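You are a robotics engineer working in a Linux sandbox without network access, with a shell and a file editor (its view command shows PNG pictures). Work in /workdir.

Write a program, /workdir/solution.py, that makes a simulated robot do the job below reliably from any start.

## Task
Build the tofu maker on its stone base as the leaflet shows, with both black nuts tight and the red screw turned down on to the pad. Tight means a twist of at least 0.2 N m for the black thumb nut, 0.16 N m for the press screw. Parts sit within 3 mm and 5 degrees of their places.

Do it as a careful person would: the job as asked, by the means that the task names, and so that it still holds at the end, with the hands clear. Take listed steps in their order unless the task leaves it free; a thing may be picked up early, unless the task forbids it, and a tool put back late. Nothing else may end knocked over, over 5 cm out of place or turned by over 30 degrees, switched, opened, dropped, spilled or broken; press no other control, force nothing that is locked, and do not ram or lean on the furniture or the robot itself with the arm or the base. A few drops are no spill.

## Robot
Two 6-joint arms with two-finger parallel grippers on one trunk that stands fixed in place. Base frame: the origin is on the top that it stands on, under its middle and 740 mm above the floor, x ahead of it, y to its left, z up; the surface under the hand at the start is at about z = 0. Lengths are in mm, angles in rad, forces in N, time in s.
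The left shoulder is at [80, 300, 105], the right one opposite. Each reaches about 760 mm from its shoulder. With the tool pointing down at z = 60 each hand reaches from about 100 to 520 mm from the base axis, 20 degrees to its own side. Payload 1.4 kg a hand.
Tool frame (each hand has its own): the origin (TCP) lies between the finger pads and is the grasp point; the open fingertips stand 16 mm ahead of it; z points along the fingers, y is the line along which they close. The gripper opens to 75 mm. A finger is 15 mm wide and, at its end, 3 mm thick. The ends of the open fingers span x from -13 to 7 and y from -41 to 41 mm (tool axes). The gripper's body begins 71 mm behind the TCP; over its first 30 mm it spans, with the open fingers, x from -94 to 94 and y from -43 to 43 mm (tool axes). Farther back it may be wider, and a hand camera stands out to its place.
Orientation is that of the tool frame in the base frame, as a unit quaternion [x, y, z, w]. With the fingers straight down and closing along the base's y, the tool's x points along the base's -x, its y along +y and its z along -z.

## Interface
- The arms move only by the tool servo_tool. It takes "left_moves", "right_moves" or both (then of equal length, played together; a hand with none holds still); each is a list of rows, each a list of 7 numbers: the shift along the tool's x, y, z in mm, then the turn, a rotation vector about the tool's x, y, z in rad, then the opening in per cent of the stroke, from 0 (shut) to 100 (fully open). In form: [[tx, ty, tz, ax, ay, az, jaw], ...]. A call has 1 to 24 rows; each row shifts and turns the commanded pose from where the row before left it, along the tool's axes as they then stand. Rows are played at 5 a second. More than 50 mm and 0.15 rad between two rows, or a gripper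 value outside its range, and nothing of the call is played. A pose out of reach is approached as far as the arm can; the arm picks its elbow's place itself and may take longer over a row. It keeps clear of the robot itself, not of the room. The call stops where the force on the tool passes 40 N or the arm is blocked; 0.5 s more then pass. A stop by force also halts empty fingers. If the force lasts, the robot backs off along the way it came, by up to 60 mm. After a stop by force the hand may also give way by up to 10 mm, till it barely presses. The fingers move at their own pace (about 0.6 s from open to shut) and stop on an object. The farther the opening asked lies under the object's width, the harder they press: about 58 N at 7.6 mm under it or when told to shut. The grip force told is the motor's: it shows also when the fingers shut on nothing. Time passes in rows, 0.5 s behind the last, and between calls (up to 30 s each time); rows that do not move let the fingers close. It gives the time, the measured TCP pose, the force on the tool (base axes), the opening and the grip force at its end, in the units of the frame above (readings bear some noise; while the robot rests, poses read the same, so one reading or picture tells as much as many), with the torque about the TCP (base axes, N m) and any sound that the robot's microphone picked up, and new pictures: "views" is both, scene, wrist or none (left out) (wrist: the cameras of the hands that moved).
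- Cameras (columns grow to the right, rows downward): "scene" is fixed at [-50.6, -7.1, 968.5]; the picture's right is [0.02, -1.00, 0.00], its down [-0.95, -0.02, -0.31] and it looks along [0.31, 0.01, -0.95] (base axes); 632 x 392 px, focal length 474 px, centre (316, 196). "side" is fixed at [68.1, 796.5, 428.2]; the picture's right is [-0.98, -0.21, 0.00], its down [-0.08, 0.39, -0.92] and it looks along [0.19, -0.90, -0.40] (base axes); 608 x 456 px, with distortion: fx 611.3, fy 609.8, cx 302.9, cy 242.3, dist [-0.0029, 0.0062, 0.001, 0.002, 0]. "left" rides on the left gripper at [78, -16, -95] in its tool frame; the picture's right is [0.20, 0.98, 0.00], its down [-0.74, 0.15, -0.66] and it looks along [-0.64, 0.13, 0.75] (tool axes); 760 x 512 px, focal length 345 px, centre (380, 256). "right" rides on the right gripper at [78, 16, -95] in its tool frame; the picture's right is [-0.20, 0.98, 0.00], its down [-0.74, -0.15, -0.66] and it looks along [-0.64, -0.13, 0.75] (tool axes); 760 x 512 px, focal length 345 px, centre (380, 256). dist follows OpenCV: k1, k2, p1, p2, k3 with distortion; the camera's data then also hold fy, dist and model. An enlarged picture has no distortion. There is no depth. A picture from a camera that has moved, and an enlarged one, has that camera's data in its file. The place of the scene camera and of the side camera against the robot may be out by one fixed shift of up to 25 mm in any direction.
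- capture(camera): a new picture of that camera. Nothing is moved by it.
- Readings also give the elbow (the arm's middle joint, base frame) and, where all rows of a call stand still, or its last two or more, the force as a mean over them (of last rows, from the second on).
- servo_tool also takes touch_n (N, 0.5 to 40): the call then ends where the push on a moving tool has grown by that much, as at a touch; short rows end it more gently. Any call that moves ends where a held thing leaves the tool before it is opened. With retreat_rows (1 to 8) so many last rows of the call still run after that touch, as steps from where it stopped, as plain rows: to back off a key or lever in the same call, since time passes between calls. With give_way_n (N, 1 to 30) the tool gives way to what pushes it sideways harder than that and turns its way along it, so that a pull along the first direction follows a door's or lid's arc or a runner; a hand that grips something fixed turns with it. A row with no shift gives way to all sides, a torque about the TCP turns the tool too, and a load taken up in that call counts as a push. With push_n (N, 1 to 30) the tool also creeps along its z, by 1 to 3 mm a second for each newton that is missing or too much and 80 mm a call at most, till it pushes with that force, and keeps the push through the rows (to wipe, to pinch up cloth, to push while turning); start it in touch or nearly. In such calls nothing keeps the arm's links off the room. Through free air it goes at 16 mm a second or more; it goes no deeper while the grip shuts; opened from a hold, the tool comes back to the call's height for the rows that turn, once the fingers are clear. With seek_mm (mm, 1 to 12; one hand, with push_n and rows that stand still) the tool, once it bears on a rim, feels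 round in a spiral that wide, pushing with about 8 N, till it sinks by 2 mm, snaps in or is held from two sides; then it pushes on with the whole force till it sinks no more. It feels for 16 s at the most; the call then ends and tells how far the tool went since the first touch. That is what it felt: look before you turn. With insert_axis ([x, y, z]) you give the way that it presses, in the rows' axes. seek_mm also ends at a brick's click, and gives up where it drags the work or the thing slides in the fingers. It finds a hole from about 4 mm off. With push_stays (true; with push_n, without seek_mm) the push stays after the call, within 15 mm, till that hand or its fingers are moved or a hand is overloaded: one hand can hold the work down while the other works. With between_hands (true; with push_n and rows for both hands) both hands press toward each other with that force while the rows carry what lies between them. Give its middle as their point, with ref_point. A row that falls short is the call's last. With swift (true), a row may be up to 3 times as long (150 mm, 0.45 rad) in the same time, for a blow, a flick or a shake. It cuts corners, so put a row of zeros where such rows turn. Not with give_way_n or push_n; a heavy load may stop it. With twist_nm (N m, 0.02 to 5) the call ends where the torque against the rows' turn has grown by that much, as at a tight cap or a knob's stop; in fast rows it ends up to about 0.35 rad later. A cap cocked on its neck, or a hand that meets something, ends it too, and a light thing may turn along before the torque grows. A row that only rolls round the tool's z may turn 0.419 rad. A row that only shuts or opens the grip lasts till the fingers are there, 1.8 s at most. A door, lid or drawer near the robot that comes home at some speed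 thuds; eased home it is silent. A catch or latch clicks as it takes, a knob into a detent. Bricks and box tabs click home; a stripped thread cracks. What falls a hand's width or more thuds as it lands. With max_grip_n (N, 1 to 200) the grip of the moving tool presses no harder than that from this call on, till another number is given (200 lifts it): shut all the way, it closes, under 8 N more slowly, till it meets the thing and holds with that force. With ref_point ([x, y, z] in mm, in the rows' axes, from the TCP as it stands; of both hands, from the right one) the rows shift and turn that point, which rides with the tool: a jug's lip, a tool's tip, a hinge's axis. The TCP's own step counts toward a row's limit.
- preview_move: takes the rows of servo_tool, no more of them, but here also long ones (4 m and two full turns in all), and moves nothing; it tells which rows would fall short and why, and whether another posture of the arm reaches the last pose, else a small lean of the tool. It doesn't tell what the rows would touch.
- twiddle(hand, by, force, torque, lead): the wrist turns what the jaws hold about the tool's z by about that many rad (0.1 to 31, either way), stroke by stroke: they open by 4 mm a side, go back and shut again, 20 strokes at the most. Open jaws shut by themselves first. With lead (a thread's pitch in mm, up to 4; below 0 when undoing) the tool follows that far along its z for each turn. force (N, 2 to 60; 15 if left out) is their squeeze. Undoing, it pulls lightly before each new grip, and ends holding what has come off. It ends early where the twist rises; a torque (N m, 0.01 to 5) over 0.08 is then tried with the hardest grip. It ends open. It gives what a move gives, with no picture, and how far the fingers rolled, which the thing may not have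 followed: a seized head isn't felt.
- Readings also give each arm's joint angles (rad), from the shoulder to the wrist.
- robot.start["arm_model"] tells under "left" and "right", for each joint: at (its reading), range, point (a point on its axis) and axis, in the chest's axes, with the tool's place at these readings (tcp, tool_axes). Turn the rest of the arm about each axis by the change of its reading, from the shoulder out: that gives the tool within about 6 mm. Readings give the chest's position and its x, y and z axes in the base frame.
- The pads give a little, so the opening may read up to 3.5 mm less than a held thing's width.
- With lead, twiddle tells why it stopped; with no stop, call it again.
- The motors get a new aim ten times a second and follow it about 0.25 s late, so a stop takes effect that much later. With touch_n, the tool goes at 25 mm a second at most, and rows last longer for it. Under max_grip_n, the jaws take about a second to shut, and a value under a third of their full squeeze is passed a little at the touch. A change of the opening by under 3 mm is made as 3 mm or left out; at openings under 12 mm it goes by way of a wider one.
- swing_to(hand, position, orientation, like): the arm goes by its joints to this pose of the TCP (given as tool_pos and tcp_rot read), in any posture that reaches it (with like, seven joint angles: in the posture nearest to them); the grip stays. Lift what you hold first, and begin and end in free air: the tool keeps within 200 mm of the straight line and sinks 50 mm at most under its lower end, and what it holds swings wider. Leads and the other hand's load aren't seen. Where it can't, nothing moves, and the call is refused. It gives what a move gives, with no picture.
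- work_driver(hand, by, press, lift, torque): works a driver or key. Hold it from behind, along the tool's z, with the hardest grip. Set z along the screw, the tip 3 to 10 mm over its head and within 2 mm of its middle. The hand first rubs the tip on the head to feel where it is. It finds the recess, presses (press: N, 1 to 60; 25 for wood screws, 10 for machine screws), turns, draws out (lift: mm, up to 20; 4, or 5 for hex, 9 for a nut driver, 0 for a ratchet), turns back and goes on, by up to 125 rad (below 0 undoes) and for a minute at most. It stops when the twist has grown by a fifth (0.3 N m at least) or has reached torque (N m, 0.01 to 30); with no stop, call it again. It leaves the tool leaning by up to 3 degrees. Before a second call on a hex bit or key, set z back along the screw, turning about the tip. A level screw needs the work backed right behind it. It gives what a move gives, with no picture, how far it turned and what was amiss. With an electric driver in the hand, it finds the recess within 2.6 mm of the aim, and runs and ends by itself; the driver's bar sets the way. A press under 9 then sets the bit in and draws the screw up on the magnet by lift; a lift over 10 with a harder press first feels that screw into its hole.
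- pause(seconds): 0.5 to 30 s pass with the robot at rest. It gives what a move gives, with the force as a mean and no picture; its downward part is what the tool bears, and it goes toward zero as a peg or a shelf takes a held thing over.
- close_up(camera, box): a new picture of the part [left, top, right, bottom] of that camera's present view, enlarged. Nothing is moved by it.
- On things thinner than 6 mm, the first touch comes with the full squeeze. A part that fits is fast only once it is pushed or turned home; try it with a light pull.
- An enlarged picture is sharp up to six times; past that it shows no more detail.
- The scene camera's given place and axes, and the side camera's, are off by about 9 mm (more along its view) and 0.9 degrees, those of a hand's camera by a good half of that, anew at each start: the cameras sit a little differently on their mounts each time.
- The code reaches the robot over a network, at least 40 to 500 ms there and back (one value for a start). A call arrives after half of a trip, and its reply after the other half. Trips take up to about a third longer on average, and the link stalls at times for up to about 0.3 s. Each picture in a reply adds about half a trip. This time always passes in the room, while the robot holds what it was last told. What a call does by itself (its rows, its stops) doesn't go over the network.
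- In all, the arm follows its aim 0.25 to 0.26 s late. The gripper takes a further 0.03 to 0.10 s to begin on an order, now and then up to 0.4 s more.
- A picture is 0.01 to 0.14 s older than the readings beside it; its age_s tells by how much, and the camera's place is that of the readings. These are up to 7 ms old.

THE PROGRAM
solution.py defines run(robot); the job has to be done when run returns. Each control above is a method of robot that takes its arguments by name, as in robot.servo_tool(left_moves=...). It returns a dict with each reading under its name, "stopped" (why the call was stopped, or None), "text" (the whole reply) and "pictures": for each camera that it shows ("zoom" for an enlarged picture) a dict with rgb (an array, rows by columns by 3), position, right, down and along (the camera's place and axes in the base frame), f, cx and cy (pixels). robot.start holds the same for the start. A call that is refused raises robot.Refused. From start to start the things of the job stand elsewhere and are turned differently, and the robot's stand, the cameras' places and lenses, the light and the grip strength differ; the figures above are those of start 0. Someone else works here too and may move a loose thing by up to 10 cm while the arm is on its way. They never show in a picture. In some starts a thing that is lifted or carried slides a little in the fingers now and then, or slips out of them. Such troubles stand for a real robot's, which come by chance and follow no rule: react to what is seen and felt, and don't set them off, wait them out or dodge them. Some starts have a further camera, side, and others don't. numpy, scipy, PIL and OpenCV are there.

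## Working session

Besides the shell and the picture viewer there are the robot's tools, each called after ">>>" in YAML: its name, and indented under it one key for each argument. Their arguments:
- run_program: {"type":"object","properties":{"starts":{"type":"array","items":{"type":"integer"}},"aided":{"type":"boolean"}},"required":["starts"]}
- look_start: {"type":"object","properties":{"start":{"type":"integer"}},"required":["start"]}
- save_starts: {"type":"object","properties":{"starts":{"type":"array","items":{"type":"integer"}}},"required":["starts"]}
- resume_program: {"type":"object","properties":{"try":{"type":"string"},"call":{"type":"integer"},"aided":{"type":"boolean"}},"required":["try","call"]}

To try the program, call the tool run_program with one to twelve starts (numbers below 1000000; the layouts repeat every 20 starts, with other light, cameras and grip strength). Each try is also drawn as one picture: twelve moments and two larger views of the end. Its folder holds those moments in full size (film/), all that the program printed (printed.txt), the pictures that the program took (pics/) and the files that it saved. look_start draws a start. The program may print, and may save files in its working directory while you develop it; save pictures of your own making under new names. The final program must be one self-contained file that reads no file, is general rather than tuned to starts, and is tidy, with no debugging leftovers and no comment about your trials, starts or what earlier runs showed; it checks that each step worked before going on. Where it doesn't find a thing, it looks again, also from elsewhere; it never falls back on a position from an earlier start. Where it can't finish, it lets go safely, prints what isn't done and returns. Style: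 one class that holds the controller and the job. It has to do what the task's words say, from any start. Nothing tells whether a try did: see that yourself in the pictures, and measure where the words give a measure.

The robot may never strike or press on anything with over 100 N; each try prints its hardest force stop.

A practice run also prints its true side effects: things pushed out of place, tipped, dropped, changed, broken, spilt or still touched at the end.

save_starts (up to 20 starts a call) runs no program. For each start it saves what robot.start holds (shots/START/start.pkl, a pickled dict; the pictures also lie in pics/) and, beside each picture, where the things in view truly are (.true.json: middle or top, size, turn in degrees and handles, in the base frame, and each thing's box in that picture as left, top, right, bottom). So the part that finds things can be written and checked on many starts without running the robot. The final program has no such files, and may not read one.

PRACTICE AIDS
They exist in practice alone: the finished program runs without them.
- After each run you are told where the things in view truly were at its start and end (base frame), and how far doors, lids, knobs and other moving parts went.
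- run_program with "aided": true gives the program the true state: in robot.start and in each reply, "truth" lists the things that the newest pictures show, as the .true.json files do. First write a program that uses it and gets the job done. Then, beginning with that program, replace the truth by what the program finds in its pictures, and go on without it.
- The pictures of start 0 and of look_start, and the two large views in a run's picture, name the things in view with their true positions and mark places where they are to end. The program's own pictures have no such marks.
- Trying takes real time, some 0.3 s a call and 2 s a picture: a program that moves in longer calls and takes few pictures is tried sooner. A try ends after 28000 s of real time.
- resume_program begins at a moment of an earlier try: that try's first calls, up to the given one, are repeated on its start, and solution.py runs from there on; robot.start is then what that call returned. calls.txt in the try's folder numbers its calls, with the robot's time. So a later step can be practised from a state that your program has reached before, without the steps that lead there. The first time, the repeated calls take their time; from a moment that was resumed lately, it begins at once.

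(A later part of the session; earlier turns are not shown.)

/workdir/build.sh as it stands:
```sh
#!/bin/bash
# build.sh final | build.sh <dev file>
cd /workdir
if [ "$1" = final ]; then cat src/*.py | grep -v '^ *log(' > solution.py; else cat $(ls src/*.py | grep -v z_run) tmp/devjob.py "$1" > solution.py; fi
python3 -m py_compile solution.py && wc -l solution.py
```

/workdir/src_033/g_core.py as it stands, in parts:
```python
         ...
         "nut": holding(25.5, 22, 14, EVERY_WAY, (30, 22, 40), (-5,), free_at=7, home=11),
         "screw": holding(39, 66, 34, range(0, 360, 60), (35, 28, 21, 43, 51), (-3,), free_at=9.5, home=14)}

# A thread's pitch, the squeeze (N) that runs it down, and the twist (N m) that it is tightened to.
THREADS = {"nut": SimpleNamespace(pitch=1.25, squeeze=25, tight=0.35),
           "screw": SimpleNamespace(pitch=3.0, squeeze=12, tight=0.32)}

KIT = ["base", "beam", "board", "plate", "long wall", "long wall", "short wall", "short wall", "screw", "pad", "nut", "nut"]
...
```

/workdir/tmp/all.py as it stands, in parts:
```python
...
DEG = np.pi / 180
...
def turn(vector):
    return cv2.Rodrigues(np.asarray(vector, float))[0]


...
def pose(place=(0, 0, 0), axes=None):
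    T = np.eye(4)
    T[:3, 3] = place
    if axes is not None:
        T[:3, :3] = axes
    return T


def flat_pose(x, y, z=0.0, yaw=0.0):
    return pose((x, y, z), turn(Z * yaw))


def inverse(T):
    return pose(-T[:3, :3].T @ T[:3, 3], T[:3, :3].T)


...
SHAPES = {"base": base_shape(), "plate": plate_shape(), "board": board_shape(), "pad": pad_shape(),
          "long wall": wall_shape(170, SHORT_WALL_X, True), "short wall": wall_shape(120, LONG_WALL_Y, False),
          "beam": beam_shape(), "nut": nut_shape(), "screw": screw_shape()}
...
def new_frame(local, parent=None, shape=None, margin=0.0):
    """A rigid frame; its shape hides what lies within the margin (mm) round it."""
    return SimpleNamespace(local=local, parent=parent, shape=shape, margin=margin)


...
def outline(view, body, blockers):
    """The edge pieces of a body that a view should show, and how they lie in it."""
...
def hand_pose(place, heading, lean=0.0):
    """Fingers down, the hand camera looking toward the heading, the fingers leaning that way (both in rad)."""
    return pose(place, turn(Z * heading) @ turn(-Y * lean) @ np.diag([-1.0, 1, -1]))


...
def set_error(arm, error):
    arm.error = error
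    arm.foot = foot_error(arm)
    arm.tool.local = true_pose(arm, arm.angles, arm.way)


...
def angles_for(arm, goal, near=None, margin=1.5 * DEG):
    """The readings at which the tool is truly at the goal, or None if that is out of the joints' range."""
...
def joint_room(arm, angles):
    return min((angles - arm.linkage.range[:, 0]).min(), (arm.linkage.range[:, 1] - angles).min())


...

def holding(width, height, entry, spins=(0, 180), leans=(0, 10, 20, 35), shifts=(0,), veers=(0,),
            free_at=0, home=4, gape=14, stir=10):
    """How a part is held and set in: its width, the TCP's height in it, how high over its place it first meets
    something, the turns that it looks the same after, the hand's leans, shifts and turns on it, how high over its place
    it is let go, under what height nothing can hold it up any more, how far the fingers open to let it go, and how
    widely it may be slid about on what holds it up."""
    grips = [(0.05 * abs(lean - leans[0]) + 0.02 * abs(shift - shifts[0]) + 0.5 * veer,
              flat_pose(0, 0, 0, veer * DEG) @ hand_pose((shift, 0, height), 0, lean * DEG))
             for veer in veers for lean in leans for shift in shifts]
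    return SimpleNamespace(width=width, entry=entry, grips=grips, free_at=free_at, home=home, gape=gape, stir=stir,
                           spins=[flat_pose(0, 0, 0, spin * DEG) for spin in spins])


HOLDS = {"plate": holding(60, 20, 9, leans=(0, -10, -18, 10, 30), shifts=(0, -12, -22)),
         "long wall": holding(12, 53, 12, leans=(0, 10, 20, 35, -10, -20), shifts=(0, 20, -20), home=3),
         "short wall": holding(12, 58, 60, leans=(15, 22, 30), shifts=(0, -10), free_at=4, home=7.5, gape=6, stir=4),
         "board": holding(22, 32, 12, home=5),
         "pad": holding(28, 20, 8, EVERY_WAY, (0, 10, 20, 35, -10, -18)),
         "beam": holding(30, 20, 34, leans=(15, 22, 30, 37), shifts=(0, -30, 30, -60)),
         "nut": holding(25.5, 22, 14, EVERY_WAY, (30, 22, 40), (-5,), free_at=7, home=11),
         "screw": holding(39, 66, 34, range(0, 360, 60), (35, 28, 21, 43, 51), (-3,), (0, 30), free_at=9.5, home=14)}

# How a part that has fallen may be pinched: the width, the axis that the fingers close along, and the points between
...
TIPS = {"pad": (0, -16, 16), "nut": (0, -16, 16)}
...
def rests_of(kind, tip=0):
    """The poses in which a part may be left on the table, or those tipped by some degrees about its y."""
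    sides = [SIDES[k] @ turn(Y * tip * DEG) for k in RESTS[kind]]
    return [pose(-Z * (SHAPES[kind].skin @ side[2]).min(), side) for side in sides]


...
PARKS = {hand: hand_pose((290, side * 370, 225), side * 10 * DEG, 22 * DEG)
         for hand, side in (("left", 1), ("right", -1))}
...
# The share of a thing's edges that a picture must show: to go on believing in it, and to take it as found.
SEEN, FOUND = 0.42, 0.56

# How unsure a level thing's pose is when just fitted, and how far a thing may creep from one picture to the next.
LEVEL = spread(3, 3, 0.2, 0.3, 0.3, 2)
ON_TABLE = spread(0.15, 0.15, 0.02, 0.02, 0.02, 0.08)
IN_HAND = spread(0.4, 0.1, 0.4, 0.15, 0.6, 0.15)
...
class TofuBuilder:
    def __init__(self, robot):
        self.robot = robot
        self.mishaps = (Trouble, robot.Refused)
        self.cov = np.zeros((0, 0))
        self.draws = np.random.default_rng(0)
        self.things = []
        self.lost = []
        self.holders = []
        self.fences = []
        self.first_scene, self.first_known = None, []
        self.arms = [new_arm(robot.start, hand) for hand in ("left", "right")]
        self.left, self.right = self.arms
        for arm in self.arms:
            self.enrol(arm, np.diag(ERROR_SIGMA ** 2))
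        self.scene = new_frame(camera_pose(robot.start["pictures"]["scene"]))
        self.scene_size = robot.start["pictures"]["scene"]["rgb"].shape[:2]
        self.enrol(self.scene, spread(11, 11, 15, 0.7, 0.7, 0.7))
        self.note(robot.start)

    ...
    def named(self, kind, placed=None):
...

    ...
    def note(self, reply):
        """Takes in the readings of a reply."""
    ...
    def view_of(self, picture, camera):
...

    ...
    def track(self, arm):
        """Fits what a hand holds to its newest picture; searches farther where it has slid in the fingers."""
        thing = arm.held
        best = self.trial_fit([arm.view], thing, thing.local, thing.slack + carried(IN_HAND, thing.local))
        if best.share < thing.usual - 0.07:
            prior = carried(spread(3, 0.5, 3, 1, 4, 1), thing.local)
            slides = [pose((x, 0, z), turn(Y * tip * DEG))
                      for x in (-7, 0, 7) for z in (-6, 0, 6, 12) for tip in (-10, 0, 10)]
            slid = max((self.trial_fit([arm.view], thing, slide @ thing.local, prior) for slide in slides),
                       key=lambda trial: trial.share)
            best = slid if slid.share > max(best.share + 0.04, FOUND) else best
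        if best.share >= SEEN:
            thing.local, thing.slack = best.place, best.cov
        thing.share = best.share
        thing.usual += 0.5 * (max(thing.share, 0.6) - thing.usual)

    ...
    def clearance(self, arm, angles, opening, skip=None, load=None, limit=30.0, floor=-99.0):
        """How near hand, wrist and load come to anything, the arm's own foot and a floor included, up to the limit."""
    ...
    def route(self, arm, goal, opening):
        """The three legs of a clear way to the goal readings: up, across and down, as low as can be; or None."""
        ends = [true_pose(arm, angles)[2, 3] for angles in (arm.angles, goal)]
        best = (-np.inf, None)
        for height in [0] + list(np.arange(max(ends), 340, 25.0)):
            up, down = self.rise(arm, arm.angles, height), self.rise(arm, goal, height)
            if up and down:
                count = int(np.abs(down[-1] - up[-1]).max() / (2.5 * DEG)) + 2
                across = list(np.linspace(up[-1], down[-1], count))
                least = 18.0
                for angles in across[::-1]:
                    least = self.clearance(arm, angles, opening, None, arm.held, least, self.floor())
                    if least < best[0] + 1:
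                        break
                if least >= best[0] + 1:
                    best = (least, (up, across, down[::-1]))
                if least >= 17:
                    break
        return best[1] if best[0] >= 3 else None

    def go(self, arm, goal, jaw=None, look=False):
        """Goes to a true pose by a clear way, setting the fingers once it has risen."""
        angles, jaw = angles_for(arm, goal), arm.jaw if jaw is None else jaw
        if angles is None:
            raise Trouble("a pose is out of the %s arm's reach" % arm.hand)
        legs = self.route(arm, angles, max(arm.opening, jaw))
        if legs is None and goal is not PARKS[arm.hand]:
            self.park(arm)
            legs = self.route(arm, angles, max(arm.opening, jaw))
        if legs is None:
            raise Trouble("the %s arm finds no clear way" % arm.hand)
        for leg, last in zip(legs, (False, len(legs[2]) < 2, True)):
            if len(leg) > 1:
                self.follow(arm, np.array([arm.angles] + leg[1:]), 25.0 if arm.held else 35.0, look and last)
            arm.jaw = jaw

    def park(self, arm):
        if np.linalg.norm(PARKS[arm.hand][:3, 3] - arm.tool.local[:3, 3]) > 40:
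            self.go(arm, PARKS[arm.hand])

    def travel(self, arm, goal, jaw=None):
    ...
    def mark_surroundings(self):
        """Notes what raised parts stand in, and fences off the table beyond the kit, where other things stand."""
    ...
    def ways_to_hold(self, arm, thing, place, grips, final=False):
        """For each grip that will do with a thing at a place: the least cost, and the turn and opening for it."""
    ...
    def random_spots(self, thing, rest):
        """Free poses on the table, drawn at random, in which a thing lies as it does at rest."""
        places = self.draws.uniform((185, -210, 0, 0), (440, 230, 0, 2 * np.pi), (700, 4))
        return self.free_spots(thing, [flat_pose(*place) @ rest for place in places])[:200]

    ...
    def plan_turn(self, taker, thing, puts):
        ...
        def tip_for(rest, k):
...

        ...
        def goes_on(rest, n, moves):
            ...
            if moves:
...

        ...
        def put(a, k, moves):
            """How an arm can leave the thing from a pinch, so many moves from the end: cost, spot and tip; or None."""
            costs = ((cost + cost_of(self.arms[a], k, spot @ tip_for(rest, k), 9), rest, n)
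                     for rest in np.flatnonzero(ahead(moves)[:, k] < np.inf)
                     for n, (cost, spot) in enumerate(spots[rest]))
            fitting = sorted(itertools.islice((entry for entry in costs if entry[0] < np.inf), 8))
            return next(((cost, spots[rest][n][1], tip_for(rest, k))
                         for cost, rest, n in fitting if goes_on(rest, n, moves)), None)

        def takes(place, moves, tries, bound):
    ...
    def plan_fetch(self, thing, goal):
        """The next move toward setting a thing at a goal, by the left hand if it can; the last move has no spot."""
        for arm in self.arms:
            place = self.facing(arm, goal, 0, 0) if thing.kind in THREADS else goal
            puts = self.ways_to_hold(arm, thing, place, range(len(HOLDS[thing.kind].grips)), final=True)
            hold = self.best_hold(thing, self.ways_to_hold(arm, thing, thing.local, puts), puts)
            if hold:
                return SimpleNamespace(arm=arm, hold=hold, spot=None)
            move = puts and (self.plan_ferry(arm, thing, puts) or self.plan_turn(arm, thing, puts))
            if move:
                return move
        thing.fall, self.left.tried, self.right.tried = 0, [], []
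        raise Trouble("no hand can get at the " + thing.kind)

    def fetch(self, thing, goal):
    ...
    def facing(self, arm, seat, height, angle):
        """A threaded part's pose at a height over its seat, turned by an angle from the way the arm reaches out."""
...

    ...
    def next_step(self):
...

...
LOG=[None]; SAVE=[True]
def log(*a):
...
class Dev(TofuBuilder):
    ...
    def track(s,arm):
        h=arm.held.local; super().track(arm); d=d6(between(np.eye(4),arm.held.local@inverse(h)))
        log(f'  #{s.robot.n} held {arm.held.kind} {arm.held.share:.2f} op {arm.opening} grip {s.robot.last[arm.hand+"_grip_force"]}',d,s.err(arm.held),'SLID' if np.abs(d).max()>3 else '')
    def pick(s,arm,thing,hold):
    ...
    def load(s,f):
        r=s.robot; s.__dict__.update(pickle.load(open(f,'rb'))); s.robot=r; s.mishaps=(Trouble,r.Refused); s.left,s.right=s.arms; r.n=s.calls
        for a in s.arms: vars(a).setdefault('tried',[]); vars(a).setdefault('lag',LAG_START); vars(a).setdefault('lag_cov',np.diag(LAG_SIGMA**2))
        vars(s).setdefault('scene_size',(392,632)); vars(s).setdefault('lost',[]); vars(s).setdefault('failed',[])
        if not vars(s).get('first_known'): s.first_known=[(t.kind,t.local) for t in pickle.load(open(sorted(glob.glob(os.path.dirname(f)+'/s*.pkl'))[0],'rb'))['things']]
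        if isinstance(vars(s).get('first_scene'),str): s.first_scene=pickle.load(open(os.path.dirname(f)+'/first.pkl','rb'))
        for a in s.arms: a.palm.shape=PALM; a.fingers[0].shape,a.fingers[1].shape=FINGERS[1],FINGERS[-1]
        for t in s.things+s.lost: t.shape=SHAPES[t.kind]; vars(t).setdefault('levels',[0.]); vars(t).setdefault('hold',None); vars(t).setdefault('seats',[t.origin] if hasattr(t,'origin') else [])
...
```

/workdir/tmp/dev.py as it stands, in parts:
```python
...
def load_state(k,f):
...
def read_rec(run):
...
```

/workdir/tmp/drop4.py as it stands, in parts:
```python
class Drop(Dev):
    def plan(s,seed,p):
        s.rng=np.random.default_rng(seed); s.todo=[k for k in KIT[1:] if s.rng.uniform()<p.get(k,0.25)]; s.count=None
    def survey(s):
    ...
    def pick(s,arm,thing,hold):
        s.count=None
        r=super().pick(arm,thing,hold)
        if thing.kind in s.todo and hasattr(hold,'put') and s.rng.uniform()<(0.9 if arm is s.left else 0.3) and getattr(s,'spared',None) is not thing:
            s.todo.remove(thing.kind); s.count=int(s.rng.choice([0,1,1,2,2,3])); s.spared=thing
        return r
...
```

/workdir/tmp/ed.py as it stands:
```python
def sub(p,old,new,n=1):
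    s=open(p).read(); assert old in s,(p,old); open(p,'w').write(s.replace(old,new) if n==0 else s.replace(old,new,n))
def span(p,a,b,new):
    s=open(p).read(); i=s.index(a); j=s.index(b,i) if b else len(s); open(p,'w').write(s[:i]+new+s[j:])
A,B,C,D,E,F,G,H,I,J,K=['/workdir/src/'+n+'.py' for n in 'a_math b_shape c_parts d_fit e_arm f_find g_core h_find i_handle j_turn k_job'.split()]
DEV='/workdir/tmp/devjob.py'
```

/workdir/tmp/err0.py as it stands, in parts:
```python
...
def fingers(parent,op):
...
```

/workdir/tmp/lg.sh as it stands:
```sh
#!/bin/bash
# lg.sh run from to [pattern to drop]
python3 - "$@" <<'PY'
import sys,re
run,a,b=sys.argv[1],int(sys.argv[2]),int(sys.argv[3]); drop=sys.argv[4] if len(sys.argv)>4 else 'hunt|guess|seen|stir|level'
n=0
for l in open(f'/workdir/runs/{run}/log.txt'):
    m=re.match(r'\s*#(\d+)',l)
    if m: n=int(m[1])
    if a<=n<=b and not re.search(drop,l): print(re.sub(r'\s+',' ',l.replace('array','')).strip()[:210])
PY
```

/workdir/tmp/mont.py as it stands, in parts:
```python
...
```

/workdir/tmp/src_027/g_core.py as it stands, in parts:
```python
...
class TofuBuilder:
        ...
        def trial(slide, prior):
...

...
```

```bash
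cd /workdir && cat > tmp/e52.py <<'E'
from ed import *
sub(G,'''def holding(width, height, entry, spins=(0, 180), leans=(0, 10, 20, 35), shifts=(0,), veers=(0,),
            free_at=0, home=4, gape=14, stir=10):
    """How a part is held and set in: its width, the TCP's height in it, how high over its place it first meets
    something, the turns that it looks the same after, the hand's leans, shifts and turns on it, how high over its place
    it is let go, under what height nothing can hold it up any more, how far the fingers open to let it go, and how
    widely it may be slid about on what holds it up."""
    grips = [(0.05 * abs(lean - leans[0]) + 0.02 * abs(shift - shifts[0]) + 0.5 * veer,
              flat_pose(0, 0, 0, veer * DEG) @ hand_pose((shift, 0, height), 0, lean * DEG))
             for veer in veers for lean in leans for shift in shifts]
''','''def holding(width, height, entry, spins=(0, 180), leans=(0, 10, 20, 35), shifts=(0,),
            free_at=0, home=4, gape=14, stir=10):
    """How a part is held and set in: its width, the TCP's height in it, how high over its place it first meets
    something, the turns that it looks the same after, the hand's leans and shifts on it, how high over its place it is
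    let go, under what height nothing can hold it up any more, how far the fingers open to let it go, and how widely it
    may be slid about on what holds it up."""
    grips = [(0.05 * abs(lean - leans[0]) + 0.02 * abs(shift - shifts[0]), hand_pose((shift, 0, height), 0, lean * DEG))
             for lean in leans for shift in shifts]
''')
sub(G,'''(35, 28, 21, 43, 51), (-3,), (0, 30), free_at=9.5, home=14)}
''','''(35, 28, 21, 43, 51), (-3,), free_at=9.5, home=14)}

# A fallen screw may also be taken across two lobes, far enough out for the fingers' heels to clear the table.
HOLDS["screw"].grips += [(15, flat_pose(0, 0, 0, 30 * DEG) @ hand_pose((-8, 0, 66), 0, lean * DEG))
                         for lean in (25, 35, 43, 51, 54)]
''')
sub(G,'''        """Fits what a hand holds to its newest picture; searches farther where it has slid in the fingers."""
        thing = arm.held
''','''        """Fits what a hand holds to its newest picture, unless that hides it; searches farther where it has slid."""
        thing = arm.held
        if outline(arm.view, thing, self.things).weight.sum() < GLIMPSE:
            return
''')
sub(G,'''                       key=lambda trial: trial.share)
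            best = slid if''','''                       key=lambda trial: trial.share * (trial.amount > FOUND * GLIMPSE))
            best = slid if''')
sub(G,'''        if best.share >= SEEN:
            thing.local, thing.slack''','''        if best.share >= SEEN and best.amount > SEEN * GLIMPSE:
            thing.local, thing.slack''')
sub(G,'''SEEN, FOUND = 0.42, 0.56
''','''SEEN, FOUND = 0.42, 0.56

# The least number of edge pieces in view that tell how a part sits in the fingers.
GLIMPSE = 14
''')
sub(G,'''        for height in [0] + list(np.arange(max(ends), 340, 25.0)):''','''        for height in [0, *np.arange(max(ends), 340, 25.0), *np.arange(max(ends) - 25, min(ends), -25.0)]:''')
sub(G,'''        if legs is None and goal is not PARKS[arm.hand]:
            self.park(arm)
            legs =''','''        while legs is None and (self.back_out if goal is PARKS[arm.hand] else self.park)(arm):
            legs =''')
sub(G,'''    def go(self, arm, goal''','''    def back_out(self, arm):
        """Takes a cramped hand a short step to where it and its joints have more room; tells whether there was one."""
        def room(angles):
            return min(self.clearance(arm, angles, arm.opening, None, arm.held, 60), 4 * joint_room(arm, angles) / DEG)

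        here, most = arm.tool.local, np.array([12, 12, 12, 0.06, 0.06, 0.06])
        steps = self.draws.uniform(-most * (1, 1, 0, 1, 1, 1), most, (80, 6))
        postures = [angles_for(arm, pose(here[:3, 3] + step[:3], turn(step[3:]) @ here[:3, :3]), arm.angles, -np.inf)
                    for step in steps]
        best, before = max((angles for angles in postures if angles is not None), key=room), room(arm.angles)
        log("BACK OUT", before, room(best))
        if room(best) > before + 2:
            self.follow(arm, np.array([arm.angles, best]), 10)
        return room(arm.angles) > before + 1

    def go(self, arm, goal''')
sub(G,'''        if np.linalg.norm(PARKS[arm.hand][:3, 3] - arm.tool.local[:3, 3]) > 40:
            self.go(arm, PARKS[arm.hand])
''','''        """Takes a hand out of the way; tells whether it had to move."""
        away = np.linalg.norm(PARKS[arm.hand][:3, 3] - arm.tool.local[:3, 3]) > 40
        if away:
            self.go(arm, PARKS[arm.hand])
        return away
''')
sub(DEV,"held {arm.held.kind} {arm.held.share:.2f} op","held {arm.held.kind} {arm.held.share:.2f} vis {outline(arm.view,arm.held,s.things).weight.sum():.0f} op")
E
cd tmp && python3 e52.py && cd .. && cat > tmp/t19.py <<'E'
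from dev import *
SAVE[0]=False; LOG[0]=sys.stdout
s=load_state(0,'046_start8/s0188.pkl'); rec=read_rec('046_start8'); s.note(rec[248][2]); arm=s.right
def follow(arm,path,*a,**k):
    arm.angles=path[-1]; set_error(arm,arm.error); print('  to',arm.tool.local[:3,3])
s.follow=follow
s.park(arm)
# visible amounts of held parts in their usual grips
for kind,spec in HOLDS.items():
    out=[]
    for _,grip in spec.grips:
        t=new_frame(inverse(grip),arm.tool,SHAPES[kind],0.5)
        for f,side in zip(arm.fingers,(1,-1)): f.local=pose(Y*side*spec.width/2)
        v=s.view_of(dict(rgb=np.zeros((512,760,3),np.uint8),f=345,cx=380,cy=256),arm.camera)
        out.append(int(outline(v,t,[t]).weight.sum()))
    print(kind,out)
E
OMP_NUM_THREADS=1 python3 tmp/t19.py; export OMP_NUM_THREADS=1;  (timeout 450 python3 tmp/t5.py 3 screw:1:4 screw:5:3 screw:3:2 > tmp/o1.txt 2>&1 &  timeout 450 python3 tmp/t5.py 4 long_wall:1:3 short_wall:1:3 short_wall:5:2 long_wall:5:2  > tmp/o2.txt 2>&1; wait); cat tmp/o1.txt tmp/o2.txt
```

```text
BACK OUT -14.506883832988237 3.2214253916142184
  to [227.3   1.6  76.9]
  to [227.3   1.5 125.1]
  to [ 289.7 -370.5  225.1]
plate [144, 142, 138, 142, 139, 137, 130, 137, 136, 145, 139, 133, 135, 127, 120]
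long wall [71, 62, 81, 79, 67, 90, 80, 72, 89, 85, 80, 89, 68, 61, 66, 69, 69, 57]
short wall [87, 80, 91, 82, 91, 87]
board [127, 132, 133, 126]
pad [32, 30, 30, 31, 31, 31]
beam [92, 107, 93, 109, 92, 106, 93, 107, 92, 108, 93, 102, 97, 109, 93, 97]
nut [29, 28, 28]
screw [70, 68, 69, 69, 60, 69, 67, 66, 58, 59]
screw 1 [216 221] -149 l w9 -12>-12 tip13/13 @200,46 c25 | l w44 -15>-15 tip8/8 @334,-58 c15 | final l 16 131s
long wall 1 [227 -56] 125 l w18 -28>62 tip6/44 @209,-27 c26 | final l 2 5s
long wall 1 [190 282] -35 r w18 35>-54 tip6/51 @194,-41 c27 | final l 2 7s
long wall 1 [ 400 -262] 102 r w60 6>6 tip6/6 @324,-143 c25 | l w18 -28>62 tip6/51 @191,-11 c23 | final l 2 18s
short wall 1 [196 293] 84 l w60 -22>68 tip6/60 @303,-142 c27 | l w12 -37>52 tip51/43 @215,-46 c14 | final l 4 54s
short wall 1 [ 356 -138] -96 r w60 38>38 tip6/6 @318,-86 c25 | l w60 -26>64 tip6/60 @238,-4 c21 | r w12 50>-40 tip56/45 @256,-52 c13 | final l 4 178s
```

```bash
cd /workdir && cat > tmp/e53.py <<'E'
from ed import *
sub(I,'''            fitting = sorted(itertools.islice((entry for entry in costs if entry[0] < np.inf), 8))
            return next(((cost, spots[rest][n][1], tip_for(rest, k))
                         for cost, rest, n in fitting if goes_on(rest, n, moves)), None)
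''','''            fitting = ((cost, rest, n) for cost, rest, n in costs if cost < np.inf and (moves or goes_on(rest, n, 0)))
            return next(((cost, spots[rest][n][1], tip_for(rest, k))
                         for cost, rest, n in sorted(itertools.islice(fitting, 8)) if goes_on(rest, n, moves)), None)
''')
E
cd tmp && python3 e53.py && cd .. && cat > tmp/t20.py <<'E'
from dev import *
SAVE[0]=False; LOG[0]=open('/dev/null','w')
for run in (120,123,125):
    for f in sorted(glob.glob(f'/workdir/runs/032_start{run}/s*.pkl')):
        s=load_state(0,f[14:]); st=s.next_step()
        if st and st[0]=='screw': break
    s.mark_surroundings(); thing=s.named('screw')[0]; goal=st[1]()
    for arm in s.arms:
        puts=s.ways_to_hold(arm,thing,s.facing(arm,goal,0,0),range(10),final=True)
        print(run,arm.hand,{k:round(float(w.cost),1) for k,w in puts.items()})
        t0=time.time(); spots=s.random_spots(thing,rests_of('screw')[0]); ok=[]
        for c,spot in spots:
            w=s.ways_to_hold(arm,thing,spot,puts)
            if w: ok.append((spot[:2,3].round().astype(int).tolist(),int(np.degrees(np.arctan2(spot[1,2],spot[0,2]))),{k:round(float(x.cost)) for k,x in w.items()}))
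        print('   ',len(spots),len(ok),'%.0fs'%(time.time()-t0),ok[:12])
E
OMP_NUM_THREADS=1 python3 tmp/t20.py
```

```text
120 left {0: 0.5, 1: 1.0, 2: 1.9, 3: 0.6, 4: 0.7, 5: 8.9, 6: 8.2, 7: 8.0, 8: 7.9, 9: 7.8}
    200 12 4s [([255, 14], -140, {9: 13}), ([281, -24], -154, {8: 10, 9: 9}), ([317, -35], -158, {8: 8, 9: 8}), ([187, 61], 83, {8: 10, 9: 9}), ([230, 101], 98, {8: 16, 9: 16}), ([290, -81], -156, {9: 12}), ([207, 125], 170, {8: 8, 9: 8}), ([312, -90], -168, {8: 8, 9: 8}), ([212, 140], 171, {8: 13, 9: 14}), ([349, -82], -176, {8: 8, 9: 8}), ([251, 104], -124, {8: 13, 9: 11}), ([281, -141], -178, {9: 26})]
120 right {3: 0.8, 4: 0.7, 8: 7.9, 9: 7.9}
    200 21 3s [([254, -21], -80, {8: 8, 9: 8}), ([254, -26], -77, {8: 8, 9: 8}), ([260, -38], -93, {8: 12}), ([223, 15], -43, {8: 9, 9: 9}), ([292, -13], -84, {8: 11, 9: 10}), ([222, -83], -73, {8: 8, 9: 8}), ([221, -97], -101, {8: 18, 9: 19}), ([280, -76], -83, {8: 10, 9: 9}), ([225, -105], -166, {8: 8, 9: 8}), ([275, -85], 137, {8: 9, 9: 9}), ([263, -92], -79, {8: 9, 9: 8}), ([312, -4], -90, {8: 15, 9: 14})]
123 left {0: 0.5, 1: 0.8, 2: 1.4, 3: 0.6, 4: 0.7, 5: 8.5, 6: 8.1, 7: 8.0, 8: 7.9, 9: 7.8}
    200 13 4s [([265, -54], -159, {8: 18, 9: 11}), ([281, -24], -154, {8: 9, 9: 9}), ([187, 61], 83, {8: 15, 9: 16}), ([317, -35], -158, {8: 8, 9: 8}), ([207, 125], 170, {8: 8, 9: 8}), ([212, 140], 171, {8: 13, 9: 13}), ([349, -82], -176, {8: 8, 9: 8}), ([290, -81], -156, {8: 11, 9: 10}), ([312, -90], -168, {8: 8, 9: 8}), ([245, 96], 154, {8: 21, 9: 25}), ([232, 153], -105, {8: 13, 9: 12}), ([229, 188], -107, {8: 10, 9: 10})]
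123 right {3: 0.8, 4: 0.7, 7: 8.5, 8: 7.9, 9: 7.9}
    200 20 3s [([225, -105], -166, {8: 8, 9: 8}), ([309, -60], -53, {8: 10, 9: 9}), ([275, -85], 137, {8: 10, 9: 9}), ([223, 15], -43, {8: 10, 9: 10}), ([240, -112], -165, {8: 9, 9: 9}), ([364, -71], -84, {8: 8, 9: 8}), ([309, -69], 149, {8: 11, 9: 11}), ([395, -36], -80, {8: 8, 9: 8}), ([399, -59], -73, {8: 9, 9: 9}), ([377, -80], -72, {8: 9, 9: 8}), ([365, -102], -73, {8: 8, 9: 8}), ([417, 22], -88, {8: 9, 9: 10})]
125 left {0: 0.6, 1: 1.0, 2: 2.1, 3: 0.6, 4: 0.7, 5: 9.1, 6: 8.3, 7: 8.0, 8: 7.9, 9: 7.9}
    200 8 4s [([197, 111], 166, {8: 8, 9: 8}), ([326, -60], 179, {8: 10, 9: 8}), ([372, -51], -171, {8: 8, 9: 8}), ([221, 131], -118, {9: 13}), ([334, -20], -145, {8: 13, 9: 11}), ([359, -81], -179, {8: 9, 9: 9}), ([316, -113], -173, {8: 8, 9: 8}), ([280, -163], 166, {9: 31})]
125 right {3: 0.7, 4: 0.7, 7: 8.4, 8: 7.9, 9: 7.9}
    200 21 4s [([219, -5], -65, {8: 8, 9: 8}), ([217, -15], -41, {8: 9, 9: 9}), ([199, -48], -55, {8: 10, 9: 9}), ([191, -23], -73, {8: 8, 9: 8}), ([197, -71], -26, {9: 14}), ([245, -84], -82, {8: 8, 9: 8}), ([222, -103], -62, {8: 12, 9: 10}), ([187, -76], -64, {8: 8, 9: 8}), ([237, -105], -80, {8: 8, 9: 8}), ([262, -89], 131, {9: 12}), ([230, -123], -95, {8: 8, 9: 8}), ([200, -136], -86, {8: 8, 9: 8})]
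```

```bash
cd /workdir && export OMP_NUM_THREADS=1;  (timeout 560 python3 tmp/t5.py 3 screw:1:6 screw:5:3 screw:3:2 > tmp/o1.txt 2>&1 &  timeout 560 python3 tmp/t5.py 4 short_wall:1:6 short_wall:5:2 long_wall:5:2 pad:5:2 > tmp/o2.txt 2>&1; wait); cat tmp/o1.txt tmp/o2.txt
```

```text
screw 1 [216 221] -149 l w9 0>0 tip12/12 @201,73 c14 | final l 16 16s
screw 1 [176 -18] 172 l w44 8>8 tip7/7 @187,61 c9 | final l 17 14s
screw 1 [ 356 -226] 141 r w44 7>7 tip7/7 @207,125 c12 | final l 16 32s
screw 1 [150 333] 107 FAIL 17s
screw 1 [ 255 -241] -121 r w44 3>3 tip7/7 @343,-84 c10 | final l 16 25s
screw 1 [ 411 -165] -132 r w44 8>8 tip7/7 @265,-54 c9 | final l 19 27s
screw 5 [ 396 -233] -53 r w9 -42>48 tip30/17 @211,106 c15 | final l 18 17s
screw 5 [ 346 -110] -45 l w9 53>-36 tip28/14 @290,-81 c19 | final l 18 38s
screw 5 [307 -40] -138 r w9 -42>48 tip30/17 @211,106 c16 | final l 18 52s
screw 3 [208 253] 60 l w44 0>0 tip19/16 @265,-54 c29 | final l 19 11s
screw 3 [210 258] 45 l w9 -28>-27 tip19/17 @191,135 c26 | final l 16 10s
short wall 1 [320 -55] -70 l w60 30>30 tip6/6 @242,-4 c23 | r w60 -26>64 tip6/60 @227,-21 c21 | r w12 -33>56 tip50/43 @218,13 c14 | final l 5 156s
short wall 1 [199 267] -163 r w61 31>32 tip6/6 @248,-107 c28 | l w60 34>34 tip6/6 @256,-123 c22 | r w60 34>34 tip6/6 @287,-104 c22 | l w60 -26>64 tip6/60 @300,-59 c21 | r w12 53>-36 tip56/44 @209,-59 c13 329s
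short wall 1 [172 212] -135 r w60 26>-64 tip9/61 @422,-132 c36 | r w12 49>-40 tip52/41 @238,-13 c13 | final l 4 22s
```

```bash
cd /workdir && cat > tmp/e54.py <<'E'
from ed import *
sub(I,'''        """Free poses on the table, drawn at random, in which a thing lies as it does at rest."""
        places = self.draws.uniform((185, -210, 0, 0), (440, 230, 0, 2 * np.pi), (700, 4))
''','''        """Free poses on the table in which a thing lies as it does at rest; the same ones till a plan fails."""
        places = np.random.default_rng(self.dead_ends).uniform((185, -210, 0, 0), (440, 230, 0, 2 * np.pi), (700, 4))
''')
sub(I,'''        thing.fall, self.left.tried, self.right.tried = 0, [], []
''','''        thing.fall, self.left.tried, self.right.tried = 0, [], []
        self.dead_ends += 1
''')
sub(G,'''        self.draws = np.random.default_rng(0)
''','''        self.draws = np.random.default_rng(0)
        self.dead_ends = 0
''')
sub(DEV,"vars(s).setdefault('lost',[]);","vars(s).setdefault('lost',[]); vars(s).setdefault('dead_ends',0);")
E
cd tmp && python3 e54.py && cd .. && export OMP_NUM_THREADS=1;  (timeout 570 python3 tmp/t5.py 5 short_wall:1:8 > tmp/o1.txt 2>&1 &  timeout 570 python3 tmp/t5.py 4 short_wall:1:6 > tmp/o2.txt 2>&1; wait); cat tmp/o1.txt tmp/o2.txt;  grep -h "FOUND short" runs/04[23]*/log.txt runs/032*/log.txt | cut -c1-120 | head -20; tmp/lg.sh 046_start1 10 60 'hunt|guess|stir|level|seen' | grep -B8 -A2 "TROUBLE" | cut -c1-330
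```

```text
short wall 1 [165 -51] 147 r w60 41>-48 tip6/60 @223,-7 c22 | r w12 50>-40 tip52/41 @229,8 c12 | final l 5 112s
short wall 1 [ 396 -258] -114 r w60 -30>59 tip6/60 @229,8 c29 | r w12 -60>29 tip62/44 @250,0 c15 | final l 4 46s
short wall 1 [ 216 -291] -23 r w61 -8>-8 tip3/3 @193,-43 c25 | l w60 -21>68 tip6/60 @193,-43 c26 | l w12 -33>56 tip110/48 @194,-6 c15 | final l 4 259s
short wall 1 [180 262] 100 r w60 30>-59 tip6/60 @324,-143 c24 | l w12 -38>52 tip51/43 @307,-59 c13 | final l 4 13s
short wall 1 [390 -81] -73 r w60 -34>56 tip6/60 @229,8 c26 | r w12 -45>44 tip52/41 @231,-1 c12 | final l 4 86s
short wall 1 [320 -55] -70 r w60 -5>-5 tip6/6 @206,-55 c25 | r w60 -34>55 tip6/60 @215,-22 c24 | l w12 50>-40 tip52/41 @333,-23 c13 | final l 6 242s
short wall 1 [199 267] -163 r w61 31>32 tip6/6 @362,-124 c29 | l w60 -26>64 tip6/60 @223,-7 c25 | r w12 49>-40 tip52/41 @254,-45 c13 | final l 4 108s
short wall 1 [172 212] -135 r w61 27>27 tip6/6 @396,-201 c29 | r w60 -30>59 tip6/60 @229,-17 c21 | l w12 42>-48 tip55/45 @304,-51 c16 | final l 4 48s
short wall 1 [ 357 -181] 102 r w60 -30>59 tip6/60 @206,-31 c23 | r w12 -33>56 tip50/43 @268,-65 c13 | final l 5 88s
short wall 1 [182 283] -9 l w16 12>12 tip6/6 @303,-84 c29 | r w60 38>-52 tip6/60 @334,-19 c23 | r w12 54>-35 tip105/40 @376,-172 c15 | final l 4 59s
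FOUND short wall [207.6  -3.8  -0.2] z axis [-0.0, 0.0, 1.0] 0.68 (2 0 -0)
FOUND short wall [341.9 211.1  92.2] z axis [0.0, 0.01, -1.0] 0.53 (3 0 0)
FOUND short wall [226.3 -30.5   5.8] z axis [0.83, 0.56, -0.0] 0.63 (1 0 -0 tilt90)
FOUND short wall [275.6  84.2  41.1] z axis [-0.95, -0.3, 0.07] 0.85 (1 1 0 tilt86)
FOUND short wall [271.4  81.5   4.2] z axis [-0.65, -0.13, 0.75] 0.89 (2 1 0 tilt42)
FOUND short wall [336.9  69.6  44.2] z axis [-0.0, -0.04, 1.0] 0.52 (1 -1 -0 tilt2)
FOUND short wall [352.6 192.7  59.2] z axis [0.05, -0.0, 1.0] 0.76 (1 -0 0 tilt3)
FOUND short wall [ 149.6 -148.3   51.6] z axis [0.52, -0.85, 0.0] 0.77 (1 -1 -0 tilt90)
FOUND short wall [ 285.7 -103.6   49.4] z axis [0.85, 0.53, -0.0] 0.84 (2 0 0 tilt90)
FOUND short wall [217.   34.1   6.1] z axis [-0.83, -0.49, 0.27] 0.80 (2 -1 0 tilt74)
FOUND short wall [341.4 210.8  45.8] z axis [0.23, -0.01, 0.97] 0.65 (1 -1 0 tilt13)
FOUND short wall [339.5  66.   32.5] z axis [0.0, 0.03, 1.0] 0.70 (2 -0 0 tilt2)
FOUND short wall [343.5 197.2  58.6] z axis [-0.09, -0.05, 0.99] 0.77 (2 -0 0 tilt6)
FOUND short wall [208.5  -0.6   0.3] z axis [0.0, 0.0, 1.0] 0.83 (2 -1 0)
#36 held pad 0.90 op 26.7 grip 52.3 [-0. -0. 0. 0. 0. -0.] (1 1 4 tilt73)
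#36 right at [ 176.7 -135.7 51.4] miss [ 1.6 -5.3 0.7 -1.2 -0.4 -0.1] F [ 2.5 0.5 -2.1]
#37 right at [ 177.6 -136.6 44.2] miss [ 0.8 -4.4 2.7 -0.7 0.1 0.8] F [0.2 1.4 0.8]
#38 right at [ 176.9 -134.6 43.3] miss [ 1.5 -6.4 -3.5 -1.1 -0.1 -0.1] F [-3.8 4.7 5.9]
#39 right at [ 177. -134.5 43.2] miss [ 1.4 -6.4 -4.4 -1.3 -0.1 -0. ] F [-3.6 2.6 8.2]
#40 held pad 0.86 op 26.7 grip 52.1 [ 0. 0. -0. -0. -0.1 0. ] (0 0 4 tilt72)
sunk [-2. 6.8 15.5 1. 2. 0.2] [-3.2 2.1 8.4]
#41 TEXT ["right hand out of reach, approached as far as the arm can: row 4 (row 4: the arm would meet the robot's body; short by 3.0 mm and 0.017 rad)"]
TROUBLE 41 the right arm was stopped: out of reach
#42 right at [ 176.8 -140.7 138.4] miss [-1.5 6.5 5.1 1.9 -0.2 -0.3] F [ 0.2 -0.3 -2.9]
#43 right at [176.6 -30.1 128.8] miss [ 2.3 5.7 14.8 3.1 -1. 0.4] F [-1.9 -2.5 -4.4]
```

```bash
cd /workdir && sed -e 's/s.count=int(s.rng.choice(\[0,1,1,2,2,3\]))/s.count=0/' -e 's/p.get(k,0.25)/p.get(k,0.0)/' -e "s/,{})\$/,{'screw':1,'pad':0.7,'nut':0.4,'short wall':0.4})/" -e 's/(0.9 if arm is s.left else 0.3)/(1 if arm is s.left else 0)/' tmp/drop4.py > tmp/drop5.py && tail -6 tmp/drop5.py && ./build.sh tmp/drop5.py
```

```text
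        super().recover(thing); print(' found',thing.local[:3,3].round().astype(int).tolist(),int(np.arccos(thing.local[2,2])/DEG),s.err(thing))
def run(robot):
    s=Drop(robot); s.plan(int(abs(robot.start['left_tool_pos'][0]*10+robot.start['right_tool_pos'][2]*1000)),{'screw':1,'pad':0.7,'nut':0.4,'short wall':0.4})
    try: s.build()
    except Exception as e: traceback.print_exc(file=LOG[0]); print('CRASH',s.robot.n,repr(e))
    log('END',s.robot.n,s.robot.last['t'],time.process_time())
2645 solution.py
```

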